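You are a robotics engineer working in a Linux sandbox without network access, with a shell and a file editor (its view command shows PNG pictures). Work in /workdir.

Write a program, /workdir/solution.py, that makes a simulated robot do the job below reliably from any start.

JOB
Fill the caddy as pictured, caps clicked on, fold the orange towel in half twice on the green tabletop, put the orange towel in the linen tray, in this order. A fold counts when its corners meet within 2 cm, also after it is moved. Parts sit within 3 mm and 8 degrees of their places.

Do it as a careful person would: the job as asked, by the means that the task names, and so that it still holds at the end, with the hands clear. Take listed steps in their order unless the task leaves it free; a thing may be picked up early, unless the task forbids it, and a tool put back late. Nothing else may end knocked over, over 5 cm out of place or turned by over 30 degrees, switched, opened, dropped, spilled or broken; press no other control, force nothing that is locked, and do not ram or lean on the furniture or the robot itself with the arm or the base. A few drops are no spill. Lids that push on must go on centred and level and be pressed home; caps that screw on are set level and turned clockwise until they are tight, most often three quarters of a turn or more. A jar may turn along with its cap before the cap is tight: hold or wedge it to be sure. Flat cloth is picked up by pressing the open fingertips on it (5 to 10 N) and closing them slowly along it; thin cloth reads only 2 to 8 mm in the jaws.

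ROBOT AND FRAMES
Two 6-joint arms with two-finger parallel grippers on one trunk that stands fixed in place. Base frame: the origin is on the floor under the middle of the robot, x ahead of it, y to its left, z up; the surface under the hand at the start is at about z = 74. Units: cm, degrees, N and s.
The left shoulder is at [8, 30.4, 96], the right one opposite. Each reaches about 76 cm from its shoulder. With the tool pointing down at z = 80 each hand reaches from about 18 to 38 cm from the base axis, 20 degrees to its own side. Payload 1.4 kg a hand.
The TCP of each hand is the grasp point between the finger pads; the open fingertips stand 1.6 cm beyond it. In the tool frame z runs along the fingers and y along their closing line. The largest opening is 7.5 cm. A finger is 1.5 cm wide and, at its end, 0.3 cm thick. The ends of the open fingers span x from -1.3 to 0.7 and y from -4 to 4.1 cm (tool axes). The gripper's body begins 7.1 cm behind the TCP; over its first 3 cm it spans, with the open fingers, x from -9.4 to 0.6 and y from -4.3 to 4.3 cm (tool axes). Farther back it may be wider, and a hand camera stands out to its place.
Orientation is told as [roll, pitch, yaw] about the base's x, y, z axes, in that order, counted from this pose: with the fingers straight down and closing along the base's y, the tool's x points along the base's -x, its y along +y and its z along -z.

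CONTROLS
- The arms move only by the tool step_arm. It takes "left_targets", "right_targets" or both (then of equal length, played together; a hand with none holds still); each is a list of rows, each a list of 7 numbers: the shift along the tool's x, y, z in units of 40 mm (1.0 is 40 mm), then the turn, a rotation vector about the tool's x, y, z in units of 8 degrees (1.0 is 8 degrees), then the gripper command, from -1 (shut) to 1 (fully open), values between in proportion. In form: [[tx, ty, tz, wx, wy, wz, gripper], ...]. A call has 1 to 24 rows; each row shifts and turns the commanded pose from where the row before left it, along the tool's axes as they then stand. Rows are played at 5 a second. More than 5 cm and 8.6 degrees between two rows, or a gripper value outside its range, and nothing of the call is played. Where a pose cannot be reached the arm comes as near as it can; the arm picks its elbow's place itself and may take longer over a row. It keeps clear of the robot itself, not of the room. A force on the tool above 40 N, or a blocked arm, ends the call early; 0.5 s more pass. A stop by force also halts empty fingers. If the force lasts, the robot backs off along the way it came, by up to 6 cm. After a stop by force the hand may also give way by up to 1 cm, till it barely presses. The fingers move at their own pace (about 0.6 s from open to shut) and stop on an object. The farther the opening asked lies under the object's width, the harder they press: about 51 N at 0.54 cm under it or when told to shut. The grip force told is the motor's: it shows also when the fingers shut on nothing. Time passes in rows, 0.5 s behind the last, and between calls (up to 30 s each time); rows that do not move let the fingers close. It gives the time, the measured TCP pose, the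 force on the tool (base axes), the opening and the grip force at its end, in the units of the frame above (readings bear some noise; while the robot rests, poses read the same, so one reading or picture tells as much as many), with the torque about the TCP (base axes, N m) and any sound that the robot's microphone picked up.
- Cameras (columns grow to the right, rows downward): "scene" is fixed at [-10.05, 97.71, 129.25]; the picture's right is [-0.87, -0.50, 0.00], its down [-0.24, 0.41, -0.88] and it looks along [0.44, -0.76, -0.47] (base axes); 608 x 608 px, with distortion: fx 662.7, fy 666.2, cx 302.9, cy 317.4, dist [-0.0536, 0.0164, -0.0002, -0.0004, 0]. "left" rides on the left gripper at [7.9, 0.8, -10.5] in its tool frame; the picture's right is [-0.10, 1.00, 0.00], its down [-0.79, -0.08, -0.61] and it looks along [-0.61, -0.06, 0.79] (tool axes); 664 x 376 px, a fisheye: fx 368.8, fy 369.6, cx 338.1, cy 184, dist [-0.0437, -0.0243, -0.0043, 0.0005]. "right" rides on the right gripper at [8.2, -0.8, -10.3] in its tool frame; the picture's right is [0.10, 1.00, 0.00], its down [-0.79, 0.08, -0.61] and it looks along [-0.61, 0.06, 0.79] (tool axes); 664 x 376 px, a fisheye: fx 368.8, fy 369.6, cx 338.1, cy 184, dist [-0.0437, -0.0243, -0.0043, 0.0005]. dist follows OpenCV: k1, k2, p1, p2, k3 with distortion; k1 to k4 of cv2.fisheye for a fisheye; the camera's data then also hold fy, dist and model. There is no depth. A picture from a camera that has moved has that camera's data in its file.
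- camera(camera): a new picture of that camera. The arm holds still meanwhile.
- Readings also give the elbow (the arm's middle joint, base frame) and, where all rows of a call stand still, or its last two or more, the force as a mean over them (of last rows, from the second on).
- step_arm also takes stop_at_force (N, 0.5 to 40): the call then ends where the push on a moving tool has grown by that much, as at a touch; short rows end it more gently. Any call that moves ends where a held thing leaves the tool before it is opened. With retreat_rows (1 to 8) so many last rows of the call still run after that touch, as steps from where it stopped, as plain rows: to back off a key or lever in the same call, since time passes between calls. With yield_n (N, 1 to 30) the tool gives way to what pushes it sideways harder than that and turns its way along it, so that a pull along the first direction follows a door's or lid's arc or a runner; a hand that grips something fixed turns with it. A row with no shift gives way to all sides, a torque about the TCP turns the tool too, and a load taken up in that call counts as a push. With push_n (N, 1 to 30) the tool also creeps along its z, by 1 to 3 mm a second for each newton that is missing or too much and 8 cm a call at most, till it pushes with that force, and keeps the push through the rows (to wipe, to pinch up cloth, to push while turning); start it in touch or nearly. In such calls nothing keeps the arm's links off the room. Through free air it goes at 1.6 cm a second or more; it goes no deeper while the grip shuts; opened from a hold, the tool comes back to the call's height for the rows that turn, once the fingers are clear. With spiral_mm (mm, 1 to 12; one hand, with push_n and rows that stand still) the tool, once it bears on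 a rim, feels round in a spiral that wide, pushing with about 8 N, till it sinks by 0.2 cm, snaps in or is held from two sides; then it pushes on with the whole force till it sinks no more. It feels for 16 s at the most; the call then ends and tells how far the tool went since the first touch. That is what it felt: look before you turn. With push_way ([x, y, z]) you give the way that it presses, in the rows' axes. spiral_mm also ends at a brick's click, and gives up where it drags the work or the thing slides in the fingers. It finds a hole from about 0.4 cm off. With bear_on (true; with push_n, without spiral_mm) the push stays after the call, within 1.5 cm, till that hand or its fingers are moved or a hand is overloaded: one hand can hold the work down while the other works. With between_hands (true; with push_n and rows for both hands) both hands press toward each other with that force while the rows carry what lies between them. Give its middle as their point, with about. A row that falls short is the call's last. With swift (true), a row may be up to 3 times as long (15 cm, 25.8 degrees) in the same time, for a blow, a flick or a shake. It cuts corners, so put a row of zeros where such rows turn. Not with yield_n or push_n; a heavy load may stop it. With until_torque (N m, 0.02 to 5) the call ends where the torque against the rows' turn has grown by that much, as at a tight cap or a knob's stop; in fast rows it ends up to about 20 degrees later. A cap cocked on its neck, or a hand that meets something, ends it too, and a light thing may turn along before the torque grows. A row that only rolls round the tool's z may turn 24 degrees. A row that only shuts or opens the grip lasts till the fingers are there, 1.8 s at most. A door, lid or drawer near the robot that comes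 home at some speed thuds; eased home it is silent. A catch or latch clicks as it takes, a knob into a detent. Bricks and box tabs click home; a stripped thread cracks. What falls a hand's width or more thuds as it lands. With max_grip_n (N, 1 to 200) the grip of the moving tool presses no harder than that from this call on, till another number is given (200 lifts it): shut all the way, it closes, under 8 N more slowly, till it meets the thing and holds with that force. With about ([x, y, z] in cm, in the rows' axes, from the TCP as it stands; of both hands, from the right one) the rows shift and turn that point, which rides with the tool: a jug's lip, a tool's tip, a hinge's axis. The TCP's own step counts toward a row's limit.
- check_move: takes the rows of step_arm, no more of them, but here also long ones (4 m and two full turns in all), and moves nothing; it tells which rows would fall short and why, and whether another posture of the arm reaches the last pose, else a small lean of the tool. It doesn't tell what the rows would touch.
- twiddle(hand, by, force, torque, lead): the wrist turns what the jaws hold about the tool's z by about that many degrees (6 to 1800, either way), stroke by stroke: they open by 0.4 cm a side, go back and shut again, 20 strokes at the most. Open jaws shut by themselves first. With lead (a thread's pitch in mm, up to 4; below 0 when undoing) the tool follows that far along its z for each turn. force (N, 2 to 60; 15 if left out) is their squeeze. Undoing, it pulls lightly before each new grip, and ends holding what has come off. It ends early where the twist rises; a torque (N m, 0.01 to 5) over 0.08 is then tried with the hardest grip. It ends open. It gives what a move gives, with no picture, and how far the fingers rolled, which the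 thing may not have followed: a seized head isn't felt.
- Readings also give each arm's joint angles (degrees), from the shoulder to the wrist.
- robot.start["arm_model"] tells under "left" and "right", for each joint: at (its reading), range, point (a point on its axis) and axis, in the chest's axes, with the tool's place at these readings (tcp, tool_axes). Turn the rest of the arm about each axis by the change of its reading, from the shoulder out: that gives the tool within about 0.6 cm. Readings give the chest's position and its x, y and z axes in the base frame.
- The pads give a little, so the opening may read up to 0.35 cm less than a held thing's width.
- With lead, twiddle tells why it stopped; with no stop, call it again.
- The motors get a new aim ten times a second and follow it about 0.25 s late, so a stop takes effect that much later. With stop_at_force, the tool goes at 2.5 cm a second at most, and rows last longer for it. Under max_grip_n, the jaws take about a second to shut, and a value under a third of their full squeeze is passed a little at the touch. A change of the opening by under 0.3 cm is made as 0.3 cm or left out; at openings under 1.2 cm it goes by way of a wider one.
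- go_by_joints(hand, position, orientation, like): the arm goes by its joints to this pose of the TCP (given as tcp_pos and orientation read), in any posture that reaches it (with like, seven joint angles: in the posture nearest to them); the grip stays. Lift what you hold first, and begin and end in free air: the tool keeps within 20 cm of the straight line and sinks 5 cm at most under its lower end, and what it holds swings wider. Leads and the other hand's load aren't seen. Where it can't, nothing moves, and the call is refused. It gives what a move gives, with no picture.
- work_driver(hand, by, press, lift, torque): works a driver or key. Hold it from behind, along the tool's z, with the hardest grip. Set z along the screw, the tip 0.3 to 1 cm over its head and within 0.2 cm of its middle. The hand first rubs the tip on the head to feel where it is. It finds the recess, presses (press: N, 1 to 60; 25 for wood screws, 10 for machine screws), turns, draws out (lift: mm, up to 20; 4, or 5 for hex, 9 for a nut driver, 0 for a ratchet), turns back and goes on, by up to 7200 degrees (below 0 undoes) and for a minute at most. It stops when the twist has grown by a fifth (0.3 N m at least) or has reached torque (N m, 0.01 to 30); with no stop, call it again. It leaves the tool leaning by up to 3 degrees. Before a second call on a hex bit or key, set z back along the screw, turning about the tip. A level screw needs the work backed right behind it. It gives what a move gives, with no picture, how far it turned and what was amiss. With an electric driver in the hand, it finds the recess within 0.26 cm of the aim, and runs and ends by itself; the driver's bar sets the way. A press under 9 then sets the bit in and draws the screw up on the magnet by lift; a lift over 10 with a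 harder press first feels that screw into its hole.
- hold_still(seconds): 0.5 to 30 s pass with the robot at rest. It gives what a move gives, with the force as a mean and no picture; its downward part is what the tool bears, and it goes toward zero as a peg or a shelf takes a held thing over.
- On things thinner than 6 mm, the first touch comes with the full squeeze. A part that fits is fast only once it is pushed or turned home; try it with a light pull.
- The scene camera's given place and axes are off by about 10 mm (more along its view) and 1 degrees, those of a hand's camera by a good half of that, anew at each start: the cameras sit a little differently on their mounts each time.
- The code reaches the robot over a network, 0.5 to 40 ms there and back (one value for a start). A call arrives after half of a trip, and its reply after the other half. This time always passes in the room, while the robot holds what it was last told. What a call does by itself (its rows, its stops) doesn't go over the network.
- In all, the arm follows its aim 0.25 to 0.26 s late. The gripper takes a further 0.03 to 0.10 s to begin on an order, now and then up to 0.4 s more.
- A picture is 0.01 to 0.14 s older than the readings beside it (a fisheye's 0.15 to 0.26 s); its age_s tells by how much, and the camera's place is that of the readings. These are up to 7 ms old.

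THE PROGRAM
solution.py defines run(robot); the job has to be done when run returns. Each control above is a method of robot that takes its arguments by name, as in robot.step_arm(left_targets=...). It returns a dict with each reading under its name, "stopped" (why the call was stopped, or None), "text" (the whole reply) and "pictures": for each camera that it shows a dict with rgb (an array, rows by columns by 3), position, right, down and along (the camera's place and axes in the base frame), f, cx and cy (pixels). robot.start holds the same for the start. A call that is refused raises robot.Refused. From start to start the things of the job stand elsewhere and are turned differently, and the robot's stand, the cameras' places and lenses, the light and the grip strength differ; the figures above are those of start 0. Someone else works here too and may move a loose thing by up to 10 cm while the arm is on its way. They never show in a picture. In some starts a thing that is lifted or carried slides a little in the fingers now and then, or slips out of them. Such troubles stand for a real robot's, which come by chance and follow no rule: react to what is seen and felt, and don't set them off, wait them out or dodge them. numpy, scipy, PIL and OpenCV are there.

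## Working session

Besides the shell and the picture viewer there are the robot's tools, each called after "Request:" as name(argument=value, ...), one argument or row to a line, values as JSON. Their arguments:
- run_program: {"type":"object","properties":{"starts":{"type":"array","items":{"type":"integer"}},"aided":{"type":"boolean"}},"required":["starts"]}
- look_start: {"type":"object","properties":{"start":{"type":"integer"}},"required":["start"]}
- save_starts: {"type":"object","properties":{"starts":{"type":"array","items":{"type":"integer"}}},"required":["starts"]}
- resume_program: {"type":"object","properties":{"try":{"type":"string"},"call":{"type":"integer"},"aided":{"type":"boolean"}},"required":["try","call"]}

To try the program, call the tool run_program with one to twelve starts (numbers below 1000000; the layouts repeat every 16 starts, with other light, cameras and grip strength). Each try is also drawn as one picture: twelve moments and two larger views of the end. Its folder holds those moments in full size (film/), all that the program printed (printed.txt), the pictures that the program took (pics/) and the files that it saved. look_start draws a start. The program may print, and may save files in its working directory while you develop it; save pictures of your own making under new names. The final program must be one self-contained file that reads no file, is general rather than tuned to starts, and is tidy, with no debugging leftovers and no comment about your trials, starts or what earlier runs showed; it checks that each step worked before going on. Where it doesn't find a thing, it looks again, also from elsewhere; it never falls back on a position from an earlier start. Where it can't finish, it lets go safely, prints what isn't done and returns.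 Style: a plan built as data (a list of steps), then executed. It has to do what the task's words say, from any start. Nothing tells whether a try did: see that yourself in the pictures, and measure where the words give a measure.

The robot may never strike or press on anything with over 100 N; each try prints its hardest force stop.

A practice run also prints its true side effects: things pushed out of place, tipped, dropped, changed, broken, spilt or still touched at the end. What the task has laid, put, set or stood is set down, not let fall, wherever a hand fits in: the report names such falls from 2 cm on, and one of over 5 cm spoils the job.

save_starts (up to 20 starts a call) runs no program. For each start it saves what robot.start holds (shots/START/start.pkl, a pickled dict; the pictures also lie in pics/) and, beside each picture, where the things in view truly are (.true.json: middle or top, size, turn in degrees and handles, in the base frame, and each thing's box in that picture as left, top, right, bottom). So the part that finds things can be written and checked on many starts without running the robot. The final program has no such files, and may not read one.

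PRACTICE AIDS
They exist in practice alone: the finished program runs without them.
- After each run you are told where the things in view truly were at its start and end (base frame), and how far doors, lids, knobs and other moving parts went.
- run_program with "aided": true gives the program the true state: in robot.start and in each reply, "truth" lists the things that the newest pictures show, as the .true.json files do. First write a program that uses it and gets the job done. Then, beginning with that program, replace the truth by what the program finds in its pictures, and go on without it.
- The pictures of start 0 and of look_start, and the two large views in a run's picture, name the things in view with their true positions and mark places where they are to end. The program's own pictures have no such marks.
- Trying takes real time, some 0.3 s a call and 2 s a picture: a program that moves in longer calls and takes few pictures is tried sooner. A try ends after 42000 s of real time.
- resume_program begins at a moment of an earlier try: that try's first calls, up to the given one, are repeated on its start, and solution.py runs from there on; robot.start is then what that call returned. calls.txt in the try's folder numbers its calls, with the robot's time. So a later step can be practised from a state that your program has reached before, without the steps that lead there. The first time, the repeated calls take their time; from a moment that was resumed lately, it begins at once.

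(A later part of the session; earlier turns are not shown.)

```bash
cd /workdir; cat src/20_arm.py
```

```text
# ---------------------------------------------------------------- arms

WIDEST = 7.5
PAD = vec(-0.12, 0.0, 0.9)
HAND_BODY = np.vstack([lattice((-10, 1), (-4.3, 4.3), (-6.8, -6.8)), lattice((-10, 1), (-4.3, 4.3), (-9, -9), 2.2),
                       lattice((-7, -1), (-2.9, 2.9), (-20, -11), 3), lattice((7.8, 10.6), (-2, 2), (-13, -10.2), 1.5),
                       lattice((0, 8), (-1, 1), (-12.5, -12.5), 2), lattice((-8, 1), (-6.2, 6.2), (-7.1, -7.1), 3.1)])


def from_trunk(points):
    """How far points keep from the platform and the columns that the arms stand on."""
    x, y, z = points[:, 0], np.abs(points[:, 1]), points[:, 2]
    platform = np.linalg.norm(np.maximum([x - 15.5, y - 45, z - 85], 0), axis=0)
    column = np.maximum(np.hypot(x - 7, y - 30.4) - 5.2, z - 104)
    return min(platform.min(), column.min())


class Kinematics:
    """One arm's joints as the robot describes them."""

    JOINTS = [0, 1, 3, 4, 5, 6]
    STRAIGHTEST = 19.0

    def __init__(self, model, chest):
        self.zero = np.array(model["at"])[self.JOINTS]
        self.limits = np.array(model["range"], float)[self.JOINTS]
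        self.limits[2, 0] = self.STRAIGHTEST
        self.points = np.array(model["point"])[self.JOINTS] + chest
        self.axes = unit(np.array(model["axis"])[self.JOINTS])
        self.tool = pose(np.array(model["tcp"]) + chest, squared(np.array(model["tool_axes"]).T))

    def chain(self, q):
        """The tool's pose, and each joint's point and axis."""
        R, t = np.eye(3), np.zeros(3)
        points, axes = np.empty((6, 3)), np.empty((6, 3))
        for i in range(6):
            points[i], axes[i] = R @ self.points[i] + t, R @ self.axes[i]
            R = R @ rot(self.axes[i] * math.radians(q[i] - self.zero[i]))
            t = points[i] - R @ self.points[i]
        return pose(t, R) @ self.tool, points, axes

    def forward(self, q):
        return self.chain(q)[0]

    def levers(self, q, point):
        """How a point riding with the tool moves, in cm for each radian of each joint."""
        T, points, axes = self.chain(q)
        return cross(axes, apply(T, point) - points).T

    def weight_torques(self, q):
        """Roughly what the arm's own weight puts on each joint, in N m."""
        T, points, axes = self.chain(q)
        middles = np.array([points[0], (points[1] + points[2]) / 2, (points[2] + points[3]) / 2,
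                            (points[3] + points[4]) / 2, points[5], apply(T, (-4, 0, -9))])
        weights = np.triu(np.tile(vec(0, 12, 10, 4.5, 4, 7), (6, 1)))
        arms = weights @ middles - weights.sum(axis=1, keepdims=True) * points
        return np.einsum("ij,ij->i", cross(arms, -UP), axes) / 100

    def solve(self, T, near, margin=0.0):
        """Joint angles for a tool pose, or None where it is out of reach."""
        low, high = self.limits[:, 0] + margin, self.limits[:, 1] - margin
        low[2] += 2 * margin
        q = np.clip(np.array(near, float), low, high)
        for _ in range(30):
            now, points, axes = self.chain(q)
            miss = np.r_[T[:3, 3] - now[:3, 3], 20 * cv2.Rodrigues(T[:3, :3] @ now[:3, :3].T)[0].ravel()]
            if norm(miss) < 0.004:
                return q
            J = np.vstack([cross(axes, now[:3, 3] - points).T, 20 * axes.T])
            step = np.degrees(np.linalg.solve(J.T @ J + 0.3 * np.eye(6), J.T @ miss))
            moved = np.clip(q + step * min(1.0, 30 / np.abs(step).max()), low, high)
            if np.abs(moved - q).max() < 1e-3 + 0.05 * min(np.abs(step).max(), 30):
                break
            q = moved
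        return None


class Arm:
    """An arm's readings and commands, and how its true pose differs from them.

    errors holds the camera's slip on its mount (6), the joints' offsets (6), their flex under
    weight (3) and further offsets that hold only near the present posture (6).
    """

    ERRORS = np.r_[np.zeros(12), 0.04, 0.06, 0.45, np.zeros(6)]
    SPREADS = vec(0.6, 0.5, 0.6, 0.6, 0.6, 0.6, 0.7, 1.2, 1.2, 2.2, 2.2, 2.2, 0.06, 0.1, 0.25,
                  0.15, 0.15, 0.2, 0.4, 0.4, 0.4)
    SLACK = vec(0.14, 0.08, 0.05, 0, 0.03, 0)
    STIFFNESS = vec(80, 80, 80, 10.5, 10.5, 10.5)
    WORTH_TURNING = vec(0.5, 1.3, 0.9, 0.5, 0.12, 1.5)

    def __init__(self, name, start):
        self.name, self.side = name, 1 if name == "left" else -1
        self.kin = Kinematics(start["arm_model"][name], vec(*start["chest position"]))
        self.errors = self.ERRORS.copy()
        self.lag = np.outer([-1, 0, 1], [0.2, 0.8, 0.55, 0.45, 0.3, 0.35])
        self.read(start)
        self.mount = inverse(self.kin.forward(self.q)) @ camera_pose(start["pictures"][name])
        self.opening, self.travelled, self.adrift = WIDEST, 0.0, True
        self.restart(self.q)

    def restart(self, aim):
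        self.aim, self.goal = aim.copy(), aim.copy()
        self.way, self.lead, self.push = np.zeros(6, int), np.zeros(6), np.zeros(3)

    def read(self, reply):
        coarse = np.array(reply[f"{self.name}_joint angles"])[Kinematics.JOINTS]
        told = pose(reply[f"{self.name}_tcp_pos"], tool_axes(*reply[f"{self.name}_orientation"]))
        fine = self.kin.solve(told, coarse, -5)
        self.q = coarse if fine is None else fine
        self.width, self.force = reply[f"{self.name}_width"], vec(*reply[f"{self.name}_force"])

    def bend(self, q, errors):
        return errors[6:12] + errors[15:] + np.r_[0, errors[12:15], errors[14], 0] * self.kin.weight_torques(q)

    def pose_at(self, q, errors=None):
        return self.kin.forward(q + self.bend(q, self.errors if errors is None else errors))

    def pose(self, errors=None):
        """Where the tool truly is."""
        return self.pose_at(self.here, errors)

    @property
    def here(self):
        return self.q - self.SLACK * self.way

    def camera(self, errors=None):
        errors = self.errors if errors is None else errors
        return self.pose(errors) @ nudged(np.eye(4), np.r_[errors[:3], np.radians(errors[3:6])]) @ self.mount

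    def joints_for(self, T, near=None, margin=0.0):
        """The readings at which the tool is truly at T, or None."""
        if near is None:
            turn = bearing(T[:3, 3] - self.kin.points[0])
            lean = math.atan2(T[:3, 2] @ heading(turn), -T[2, 2])
            yaw = bearing(-rot(lean * cross(UP, heading(turn))) @ T[:3, 0])
            near = vec(-self.side * turn, 20, 85, 70 - math.degrees(lean), 90, self.side * wrap(yaw - turn))
        true = self.kin.solve(T, near, -5)
        if true is None:
            return None
        q = true - self.bend(true - self.bend(true, self.errors), self.errors)
        inside = (q >= self.kin.limits[:, 0] + margin).all() and (q <= self.kin.limits[:, 1] - margin).all()
        return q if inside and q[2] >= Kinematics.STRAIGHTEST + 4 * margin else None

    def reaches(self, *poses, margin=2.5):
        for T in poses:
            q = self.joints_for(T, margin=margin)
            if q is None or from_trunk(apply(self.kin.forward(q), HAND_BODY)) < 0.5:
                return False
        return True

    def along(self, poses, start=None):
        """Joint angles for a run of poses."""
        path = [self.here if start is None else start]
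        for T in poses:
            path.append(self.joints_for(T, path[-1], -1.0))
            if path[-1] is None:
                raise Trouble(f"the {self.name} hand cannot reach {T[:3, 3].round(1)}")
        return path[1:]

    def line(self, T, step=3.0, start=None):
        """A straight path to T, from here or from the end of another path."""
        first = self.pose() if start is None else self.pose_at(start)
        count = steps_between(first, T, step)
        return self.along([blend(first, T, (i + 1) / count) for i in range(count)], start)

    def swing(self, T, start=None):
        """A path to T on which all joints turn evenly."""
        start = self.here if start is None else start
        end = self.joints_for(T)
        if end is None:
            raise Trouble(f"the {self.name} hand cannot reach {T[:3, 3].round(1)}")
        count = max(steps_between(self.pose_at(start), T, 3.6), math.ceil(np.abs(end - start).max() / 9))
        return [start + (end - start) * (i + 1) / count for i in range(count)]

    def creep(self, T, point, step):
        """A short path that brings a point of the tool to its place at T.

        A joint that turns back jumps, so none does for a small gain: the tool leans a little instead.
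        """
        start, goal = self.here, self.along([T])[0]
        need = goal - start
        held = (need * self.way < 0) & (np.abs(need) < self.WORTH_TURNING)
        low, high = np.where(held & (self.way > 0), -1e-4, -60.0), np.where(held & (self.way < 0), 1e-4, 60.0)
        _, _, axes = self.kin.chain(goal)
        J = np.vstack([self.kin.levers(goal, point) * [[1], [1], [0.6]], 3.0 * axes.T])
        change = lsq_linear(J, J @ need, (low, high)).x
        change[(change * self.way < 0) & (np.abs(change) < 0.12)] = 0
        count = steps_between(self.pose(), T, step)
        return [start + change * (i + 1) / count for i in range(count)]

    def aims(self, path, push):
        """Where to aim the joints along a path: ahead by their friction, and by their spring for a push."""
        aims, before, aim = [], self.here, self.aim
        for q, pushing in zip(path, np.linspace(self.push, push, len(path) + 1)[1:]):
            moving = np.abs(q - before) > 0.025
            way = np.where(moving, np.sign(q - before), self.way).astype(int)
            self.lead = np.where(way == self.way, self.lead, self.lag[way + 1, range(6)])
            spring = np.degrees(pushing @ self.kin.levers(q, PAD) / 100 / self.STIFFNESS)
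            wanted = q + self.SLACK * way + self.lead + spring
            aim = wanted if pushing.any() or self.push.any() else np.where(moving, wanted, aim)
            aims.append(np.clip(aim, self.kin.limits[:, 0] + 0.3, self.kin.limits[:, 1] - 0.3))
            self.way, self.push, self.goal, before = way, pushing, q, np.where(moving, q, before)
        return aims

    def astray(self):
        """Whether the tool stands far from where it was sent."""
        gap = difference(self.kin.forward(self.goal), self.kin.forward(self.q))
        return norm(gap[:3]) > 4.0 or math.degrees(norm(gap[3:])) > 14

    def rows_needed(self, old, new):
        for parts in itertools.count(1):
            poses = [self.kin.forward(q) for q in np.linspace(old, new, parts + 1)]
            gaps = [difference(b, a) for a, b in zip(poses, poses[1:])]
            if all(norm(gap[:3]) < 4.6 and math.degrees(norm(gap[3:])) < 8.0 for gap in gaps):
                return parts

    def row(self, aim, opening):
        step = difference(inverse(self.kin.forward(self.aim)) @ self.kin.forward(aim), np.eye(4))
        self.aim, self.opening = aim, opening
        return np.r_[step[:3] / 4, np.degrees(step[3:]) / 8, np.clip(2 * opening / WIDEST - 1, -1, 1)].tolist()

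    def learn_lag(self, moved):
        """Note how far each joint has stayed behind its aim."""
        seen, usual = self.aim - self.q, self.lag[self.way + 1, range(6)]
        self.lead = np.clip(seen, usual - 0.9, usual + 0.9)
        for joint in np.flatnonzero((np.abs(moved) > 1.5) & (self.way != 0)):
            self.lag[self.way[joint] + 1, joint] += 0.12 * (self.lead[joint] - usual[joint])


class Rig:
    """Moves the robot."""

    def __init__(self, robot):
        self.robot, self.heard = robot, ""
        self.arms = self.left, self.right = [Arm(name, robot.start) for name in HANDS]

    def take(self, reply):
        self.heard += str(reply.get("heard") or "")
        for arm in self.arms:
            before = arm.q
            arm.read(reply)
            arm.travelled += norm(arm.q - before)

    def settle(self, arm):
        """In free air, give an arm whose aim is unknown a known one again, about where it stands."""
        for shift in ((0, 0, 0), (0, 0, 2), (-3, 0, 0), (2, 0, -1)):
            T = shifted(arm.kin.forward(arm.q), shift)
            aim = arm.kin.solve(T, arm.q, 0.3)
            if aim is None or not arm.adrift:
                continue
            try:
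                reply = self.robot.go_by_joints(hand=arm.name, position=T[:3, 3].tolist(),
                                                orientation=tool_angles(T[:3, :3]).tolist(),
                                                like=np.insert(aim, 2, 0.0).tolist())
            except self.robot.Refused:
                note("refused", __import__("sys").exc_info()[1])
                continue
            self.take(reply)
            arm.adrift = bool(reply["stopped"])
            arm.restart(arm.q if arm.adrift else aim)

    def send(self, rows, **options):
        """Play each arm's rows. After an early stop the arms are aimed at where they stand."""
        count = len(next(iter(rows.values())))
        for first in range(0, count, 24):
            reply = self.robot.step_arm(**{f"{arm.name}_targets": rows[arm][first:first + 24] for arm in rows}, **options)
            self.take(reply)
            astray = "out of reach" in reply["text"] or (first + 24 >= count and any(arm.astray() for arm in rows))
            if astray:  #D
                note("ASTRAY", [line for line in reply["text"].splitlines() if "reach" in line], [arm.aim - arm.q for arm in rows])
            if reply["stopped"] or astray:
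                for arm in rows:
                    arm.restart(arm.q)
                    arm.adrift = True
                raise Stopped(reply["stopped"] or "the arm did not follow")

    def play(self, paths, opening=None, push=(0, 0, 0), rest=0, **options):
        """Run the arms along their paths, while the jaws go to an opening and the push grows to a force."""
        count = max(len(path) for path in paths.values())
        began = {arm: arm.q for arm in paths}
        plans = {}
        for arm, path in paths.items():
            aims = arm.aims(list(path) + [path[-1]] * (count - len(path)), vec(*push))
            openings = np.linspace(arm.opening, arm.opening if opening is None else opening, count + 1)[1:]
            plans[arm] = list(zip(aims, openings))
        rows = {arm: [] for arm in paths}
        for i in range(count + rest):
            steps = {arm: (arm.aim, *plan[min(i, count - 1)]) for arm, plan in plans.items()}
            parts = max(arm.rows_needed(old, aim) for arm, (old, aim, _) in steps.items())
            for arm, (old, aim, width) in steps.items():
                rows[arm] += [arm.row(old + (aim - old) * (k + 1) / parts, width) for k in range(parts)]
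        self.send(rows, **options)
        for arm in paths:
            if not arm.push.any():
                arm.learn_lag(arm.q - began[arm])

    def move(self, arm, T, step=3.0, **options):
        self.play({arm: arm.line(T, step)}, **options)

    def set_jaws(self, arms, opening, rows=1, rest=1, **options):
        """Open or shut the jaws with the aims left as they are."""
        widths = {arm: [*np.linspace(arm.opening, opening, rows + 1)[1:], *[opening] * rest] for arm in arms}
        try:
            self.send({arm: [arm.row(arm.aim, width) for width in widths[arm]] for arm in arms}, **options)
        except Stopped:
            if opening == 0 or any(abs(arm.width - opening) > 0.6 for arm in arms):
                raise

    def creep(self, arm, T, point=PAD, step=0.4, **options):
        self.play({arm: arm.creep(T, point, step)}, **options)

    def trim(self, arm, T, point=PAD, within=0.1, tries=2):
        """Work off what friction has left of the way to T."""
        for _ in range(tries):
            if norm((apply(T, point) - apply(arm.pose(), point)) * (1, 1, 0.4)) > within:
                self.creep(arm, T, point)

    def rise(self, arm, level):
        """Lift the hand to a level, straight up at first."""
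        now = arm.pose()
        if now[2, 3] < level - 0.5:
            path = arm.line(self.raised(arm, now, min(level, now[2, 3] + 5)), 2.0)
            self.play({arm: path + arm.line(self.raised(arm, now, level), 3.0, path[-1])})
        self.settle(arm)

    def travel(self, arm, T, level=90.0, opening=None, rest=2):
        """Go to T with the TCP no lower than the level on the way across."""
        if arm.adrift:
            self.rise(arm, level)
        now, path = arm.pose(), []
        if now[2, 3] < level - 0.5:
            path = arm.line(self.raised(arm, now, level))
        over = self.raised(arm, T, level)
        path += arm.swing(over, path[-1] if path else None)
        if over[2, 3] > T[2, 3]:
            path += arm.line(T, 2.5, path[-1])
        self.play({arm: path}, opening, rest=rest)

    @staticmethod
    def raised(arm, T, level):
        """A pose that the arm reaches straight above T, drawn in and leant if need be."""
        high = shifted(T, max(0.0, level - T[2, 3]) * UP)
        outward = unit((T[:3, 3] - arm.kin.points[0]) * (1, 1, 0))
        for lean in range(0, 40, 4):
            leant = nudged(high, np.r_[0, 0, 0, math.radians(lean) * cross(outward, UP)])
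            if arm.reaches(leant, margin=2.0):
                return leant
        return high
```

```bash
cd /workdir; python3 dev/f3.py 088 089 091 092 | cut -c1-120; grep -h "pinched right" runs/09[12]*/log.txt | awk '$NF>0.9' | head -60
```

```text
runs/088_start72/log.txt
  across         along  1.1  1.3  0.0  lat -0.1  0.1  0.0  up  0.5  1.1  3.0  xy 1.3 3d 3.0
  patted         along  1.1  1.3  0.2  lat -0.1  0.1 -0.1  up  0.5  1.1  2.0  xy 1.3 3d 2.0
  across         along  0.8  0.9 -0.4  lat -0.5 -1.7  0.2  up  1.3  1.3  1.9  xy 2.3 3d 2.4
  patted         along  0.8  0.9 -0.5  lat -0.5 -1.8  0.7  up  1.1  1.2  1.7  xy 2.8 3d 2.9
  spine          along  0.8  1.0 -0.7  lat -0.5 -1.8  0.6  up  1.1  1.2  1.8  xy 2.9 3d 3.0
  in tray        along -0.0  0.1 -1.7  lat -0.4 -1.7  1.1  up  1.2  1.3  1.6  xy 3.3 3d 3.3
runs/088_start75/log.txt
  across         along  1.0  1.1 -0.5  lat -0.4 -0.7 -0.7  up  0.6  1.6  1.7  xy 1.6 3d 2.1
  patted         along  1.0  1.0 -0.7  lat -0.4 -0.5 -0.5  up  0.6  1.5  1.7  xy 1.7 3d 2.0
  spine          along  1.0  1.0 -0.7  lat -0.3 -0.4 -0.4  up  0.6  1.5  1.7  xy 1.7 3d 2.0
  in tray        along  0.1  0.3 -1.1  lat  0.0  0.1  0.2  up  0.6  1.4  1.7  xy 1.4 3d 2.0
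runs/089_start73/log.txt
  across         along  0.8  1.7 -0.2  lat -0.2 -0.3 -0.4  up  0.6  1.2  1.8  xy 1.9 3d 2.1
  patted         along  0.8  1.7 -0.1  lat -0.2 -0.3 -0.4  up  0.6  1.1  1.7  xy 1.8 3d 2.0
  spine          along  0.8  1.6 -0.2  lat -0.2 -0.2 -0.3  up  0.6  1.2  1.8  xy 1.8 3d 2.0
  in tray        along  0.5  0.8 -0.9  lat -0.4 -0.2  0.1  up  0.6  1.3  1.7  xy 1.7 3d 1.9
runs/089_start76/log.txt
  across         along  0.5  0.3 -0.6  lat  0.1  0.5  0.4  up  0.6  1.3  2.1  xy 1.1 3d 2.2
  patted         along  0.5  0.3 -0.6  lat  0.1  0.6  0.5  up  0.6  1.3  2.0  xy 1.2 3d 2.1
  spine          along  0.5  0.4 -0.5  lat  0.2  0.6  0.7  up  0.6  1.3  1.9  xy 1.2 3d 2.1
  in tray        along  0.3  0.1 -1.0  lat -0.2  0.5  0.8  up  0.5  1.5  1.9  xy 1.6 3d 2.3
runs/089_start78/log.txt
  across         along  0.4  1.4 -0.4  lat  0.3 -0.7 -0.3  up  0.6  1.7  1.6  xy 1.8 3d 2.3
  patted         along  0.4  1.4 -0.3  lat  0.3 -0.6 -0.1  up  0.6  1.7  1.7  xy 1.8 3d 2.3
  spine          along  0.4  1.3 -0.5  lat  0.3 -0.5 -0.1  up  0.5  1.7  1.6  xy 1.8 3d 2.2
  in tray        along -0.0  0.3 -1.1  lat  0.2 -0.1  0.3  up  0.6  1.7  1.6  xy 1.5 3d 2.0
runs/089_start79/log.txt
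  across         along  1.3  0.8  0.1  lat -0.1  0.4 -1.0  up  0.8  1.2  2.1  xy 1.6 3d 2.3
  patted         along  1.2  0.7  0.1  lat -0.1  0.4 -0.9  up  0.8  1.2  2.0  xy 1.4 3d 2.2
  spine          along  1.2  0.8  0.1  lat -0.1  0.3 -0.9  up  0.8  1.2  2.0  xy 1.4 3d 2.2
  in tray        along  0.6  0.6 -0.2  lat -0.2 -0.0 -0.8  up  0.8  1.4  2.0  xy 1.1 3d 2.2
runs/091_start108/log.txt
  across         along  0.9  1.1 -0.5  lat -0.1 -0.3 -0.4  up  0.6  1.7  1.7  xy 1.6 3d 2.0
  patted         along  0.9  1.1 -0.5  lat -0.1 -0.2 -0.4  up  0.6  1.7  1.7  xy 1.6 3d 2.0
  spine          along  0.8  1.0 -0.6  lat -0.2 -0.3 -0.3  up  0.6  1.8  1.7  xy 1.6 3d 2.1
  in tray        along -1.6 -1.0 -2.4  lat  0.5  0.3  0.3  up  0.3  1.6  1.6  xy 2.4 3d 2.9
runs/091_start85/log.txt
  across         along  1.4  1.2  0.6  lat -0.2 -0.2 -0.2  up  0.6  1.2  2.1  xy 1.4 3d 2.2
  patted         along  1.4  1.3  0.9  lat -0.2 -0.2 -0.0  up  0.4  1.0  1.9  xy 1.4 3d 2.1
  spine          along  1.4  1.4  0.7  lat -0.2 -0.1 -0.0  up  0.4  1.0  2.0  xy 1.4 3d 2.1
  in tray        along  0.7  0.9  0.2  lat -0.2  0.1  0.0  up  0.5  1.1  2.0  xy 0.9 3d 2.0
runs/091_start87/log.txt
  across         along  1.2  1.0 -0.2  lat -0.4 -1.1 -1.1  up  0.8  1.2  3.2  xy 1.6 3d 3.4
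  patted         along  1.2  1.0 -0.1  lat -0.5 -1.2 -1.2  up  0.8  1.2  2.6  xy 1.6 3d 2.9
  spine          along  1.2  1.0 -0.2  lat -0.5 -1.2 -1.1  up  0.8  1.2  2.6  xy 1.6 3d 2.8
  in tray        along  1.0  1.1 -0.1  lat -0.6 -1.4 -1.3  up  0.9  1.3  2.7  xy 1.8 3d 3.0
runs/091_start88/log.txt
  across         along  0.7  1.4  0.1  lat  0.1 -0.7 -1.3  up  1.0  1.3  2.7  xy 1.5 3d 3.0
  patted         along  0.8  1.3 -1.0  lat  0.2 -0.6 -1.9  up  1.0  1.3  4.5  xy 2.8 3d 5.0
  spine          along  0.8  1.2  0.1  lat  0.2 -0.6 -0.9  up  1.0  1.2  1.8  xy 1.4 3d 2.0
  in tray        along  0.2  0.9 -0.4  lat -0.3 -1.0 -1.0  up  0.9  1.3  2.2  xy 1.3 3d 2.5
runs/092_start80/log.txt
  one hand       along  3.1  2.8 -0.3  lat  4.3  4.0 -0.2  up  0.7 -33.5 -35.2  xy 5.6 3d 36.3
runs/092_start81/log.txt
  across         along  1.2  1.2  0.3  lat -0.3 -0.2 -0.1  up  0.6  1.2  1.8  xy 1.3 3d 1.8
  patted         along  1.2  1.3  0.3  lat -0.2 -0.1  0.1  up  0.7  1.2  2.1  xy 1.3 3d 2.1
  spine          along  1.2  1.3  0.1  lat -0.3 -0.1  0.2  up  0.6  1.2  2.1  xy 1.3 3d 2.1
  in tray        along  0.5  0.8 -0.5  lat -0.5 -0.6 -0.0  up  0.6  1.2  2.2  xy 1.5 3d 2.3
  taken out      along -0.1 -0.2 -1.4  lat -0.3 -0.1  1.7  up  0.9  1.6  3.4  xy 2.4 3d 4.1
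  one hand       along -0.6 -0.9  1.1  lat  1.2  2.9  5.0  up  3.0  3.6  3.9  xy 5.1 3d 6.4
  trailed        along -1.1  1.5  0.9  lat  2.2  2.5  3.7  up  0.1  0.1  0.0  xy 3.8 3d 3.8
  one hand       along -1.5 -0.3 -2.4  lat  2.2  2.4  2.8  up -2.2 -8.1 -8.9  xy 3.7 3d 9.6
  across         along  1.2  0.7  0.5  lat -0.6  0.8  1.1  up  0.7  1.3  2.2  xy 1.8 3d 2.5
  patted         along  1.2  0.8  0.6  lat -0.6  0.9  1.0  up  0.6  1.2  1.9  xy 1.7 3d 2.2
  across         along  0.8  1.2 -0.1  lat -0.4 -0.0 -0.4  up  0.9  1.5  3.4  xy 1.4 3d 3.4
  patted         along  0.7  1.1 -0.0  lat -0.3 -0.0 -0.2  up  0.8  1.3  2.7  xy 1.1 3d 2.7
  spine          along  0.8  1.1 -0.2  lat -0.3 -0.0 -0.3  up  0.8  1.4  2.8  xy 1.3 3d 2.8
  in tray        along  0.2  0.4 -1.0  lat -0.5 -0.2 -0.2  up  0.9  1.5  2.9  xy 1.4 3d 3.1
runs/092_start82/log.txt
  across         along  0.8  0.4 -0.5  lat -0.2  0.1  0.3  up  0.8  1.3  1.8  xy 1.4 3d 1.9
  patted         along  0.8  0.3 -0.4  lat -0.3  0.2  0.6  up  0.8  1.1  1.5  xy 1.5 3d 1.7
  spine          along  0.9  0.4 -0.3  lat -0.3  0.1  0.6  up  0.8  1.1  1.6  xy 1.5 3d 1.7
  in tray        along  0.6  0.7 -0.4  lat -0.7 -0.4  0.2  up  0.8  1.3  1.6  xy 1.3 3d 1.7
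  across         along  0.7  0.5 -0.5  lat  0.1 -1.4 -0.6  up  0.9  2.3  1.9  xy 1.5 3d 2.7
  patted         along  0.6  0.4 -0.6  lat  0.1 -1.4 -0.5  up  0.7  2.0  1.8  xy 1.5 3d 2.5
  spine          along  0.6  0.3 -0.7  lat  0.1 -1.4 -0.5  up  0.7  2.0  1.8  xy 1.5 3d 2.5
  in tray        along -1.2 -0.9 -2.5  lat  0.3 -1.3  0.1  up  0.8  2.0  1.6  xy 2.5 3d 3.0
runs/092_start83/log.txt
  across         along  0.8  0.6 -0.8  lat  0.0 -0.5 -0.3  up  0.9  1.4  3.0  xy 1.6 3d 3.1
  patted         along  0.8  0.6 -0.5  lat  0.0 -0.5 -0.2  up  0.8  1.3  2.2  xy 1.3 3d 2.3
  spine          along  0.8  0.6 -0.5  lat  0.0 -0.5 -0.2  up  0.9  1.3  2.2  xy 1.3 3d 2.3
  in tray        along  0.2  0.3 -0.6  lat -0.1 -0.5 -0.2  up  0.9  1.4  2.3  xy 0.9 3d 2.4
  across         along  1.5  1.2  0.4  lat -0.3 -0.3 -0.1  up  0.3  0.9  1.7  xy 1.5 3d 1.8
  patted         along  1.6  1.3  0.5  lat -0.3 -0.3 -0.1  up  0.3  0.9  1.8  xy 1.6 3d 1.9
  spine          along  1.6  1.2  0.4  lat -0.3 -0.2 -0.1  up  0.3  0.9  1.8  xy 1.6 3d 1.9
  in tray        along  0.7  0.4 -0.6  lat -0.2  0.1  0.3  up  0.5  1.0  1.8  xy 1.4 3d 1.9
runs/092_start86/log.txt
  across         along  0.8  1.2 -0.2  lat -0.2 -0.4 -0.3  up  0.6  1.2  1.8  xy 1.4 3d 1.8
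  patted         along  0.9  1.2 -0.2  lat -0.2 -0.4 -0.3  up  0.6  1.1  1.7  xy 1.4 3d 1.7
  spine          along  0.9  1.0 -0.4  lat -0.2 -0.3 -0.2  up  0.6  1.2  1.8  xy 1.4 3d 1.9
  in tray        along  0.3  0.6 -0.9  lat -0.1 -0.0  0.3  up  0.6  1.2  1.6  xy 1.5 3d 1.8
  taken out      along  0.2 -1.2 -2.0  lat -1.7 -0.7  1.0  up  0.0  2.9  3.6  xy 3.5 3d 5.0
  one hand       along  0.1  4.7  2.7  lat  0.5 -2.4  0.4  up -0.6 -27.9 -36.3  xy 5.4 3d 36.4
  across         along  1.7  1.5  0.6  lat -0.4 -0.4 -0.6  up  0.5  1.5  2.0  xy 1.7 3d 2.2
  patted         along  1.6  1.4  0.5  lat -0.4 -0.4 -0.6  up  0.5  1.5  2.0  xy 1.6 3d 2.1
  spine          along  1.7  1.5  0.5  lat -0.4 -0.5 -0.6  up  0.5  1.5  2.0  xy 1.7 3d 2.2
  in tray        along  0.8  0.5 -0.5  lat -0.3 -0.2 -0.3  up  0.6  1.6  2.0  xy 1.3 3d 2.1
runs/092_start90/log.txt
  across         along  0.7  1.2 -0.3  lat -0.3 -0.3 -0.1  up  0.6  1.3  2.0  xy 1.5 3d 2.0
  patted         along  0.8  1.2 -0.3  lat -0.3 -0.2  0.1  up  0.5  1.0  1.8  xy 1.5 3d 1.8
  spine          along  0.8  1.1 -0.4  lat -0.3 -0.1  0.1  up  0.5  1.0  1.8  xy 1.5 3d 1.8
  in tray        along -0.4 -0.2 -1.9  lat -0.1  0.2  0.3  up  0.6  1.2  1.9  xy 1.9 3d 2.7
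  taken out      along -2.6 -2.4 -4.0  lat  3.1  3.3  4.4  up  1.3  1.9  2.4  xy 5.9 3d 6.4
  one hand       along -2.8 -3.7  0.3  lat  4.3  0.8 -0.4  up -7.3 27.0 47.7  xy 5.6 3d 55.3
  one hand       along -2.8 -2.7  0.2  lat  1.5 -0.8 -0.3  up -7.7 26.9 46.8  xy 3.5 3d 54.6
  across         along  0.1  0.6 -1.2  lat  0.1  0.4  1.3  up  0.6  1.9  1.8  xy 2.0 3d 2.5
  patted         along  0.1  0.7 -1.1  lat -0.0  0.4  1.4  up  0.6  1.8  1.6  xy 2.1 3d 2.4
  one hand       along  0.0  1.0 -0.3  lat  1.0  2.6  4.0  up  0.5  2.0  2.1  xy 4.0 3d 4.5
  one hand       along  2.9  1.9 -1.8  lat  0.0  1.5  0.3  up -23.2 -50.3 -40.5  xy 4.7 3d 50.4
  across         along  1.1  1.1  0.0  lat -0.3 -0.0  0.0  up  0.8  1.4  2.4  xy 1.1 3d 2.4
  patted         along  1.1  1.2  0.1  lat -0.4 -0.0  0.3  up  0.7  1.4  2.2  xy 1.2 3d 2.2
  spine          along  1.1  1.2  0.0  lat -0.4 -0.1  0.2  up  0.7  1.4  2.2  xy 1.3 3d 2.2
  in tray        along  0.4  0.6 -1.1  lat -0.7 -0.5  0.2  up  0.8  1.5  2.3  xy 1.8 3d 2.6
  [180 c670] pinched right [ 38.87 -13.87] -4 0 1.46
  [166 c580] pinched right [37.92  1.36] 12 0 0.97
  [171 c667] pinched right [38.06 -0.81] 8 0 0.91
  [216 c940] pinched right [ 48.91 -17.16] 22 0 1.45
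  [128 c411] pinched right [ 51.52 -33.72] 24 -5 1.04
  [299 c1395] pinched right [ 38.59 -28.34] 0 0 1.12
  [356 c1692] pinched right [37.49 -9.06] 0 0 1.12
  [246 c1014] pinched right [40.42 -9.93] 3 0 1.1
  [250 c1032] pinched right [ 42.15 -29.32] 4 0 1.19
  [135 c456] pinched right [ 38.96 -12.49] -5 0 1.05
  [261 c1182] pinched right [ 36.06 -36.92] -6 0 0.94
  [135 c448] pinched right [41.75 -9.47] 0 0 1.36
  [139 c466] pinched right [ 42.76 -28.16] 0 0 1.65
```

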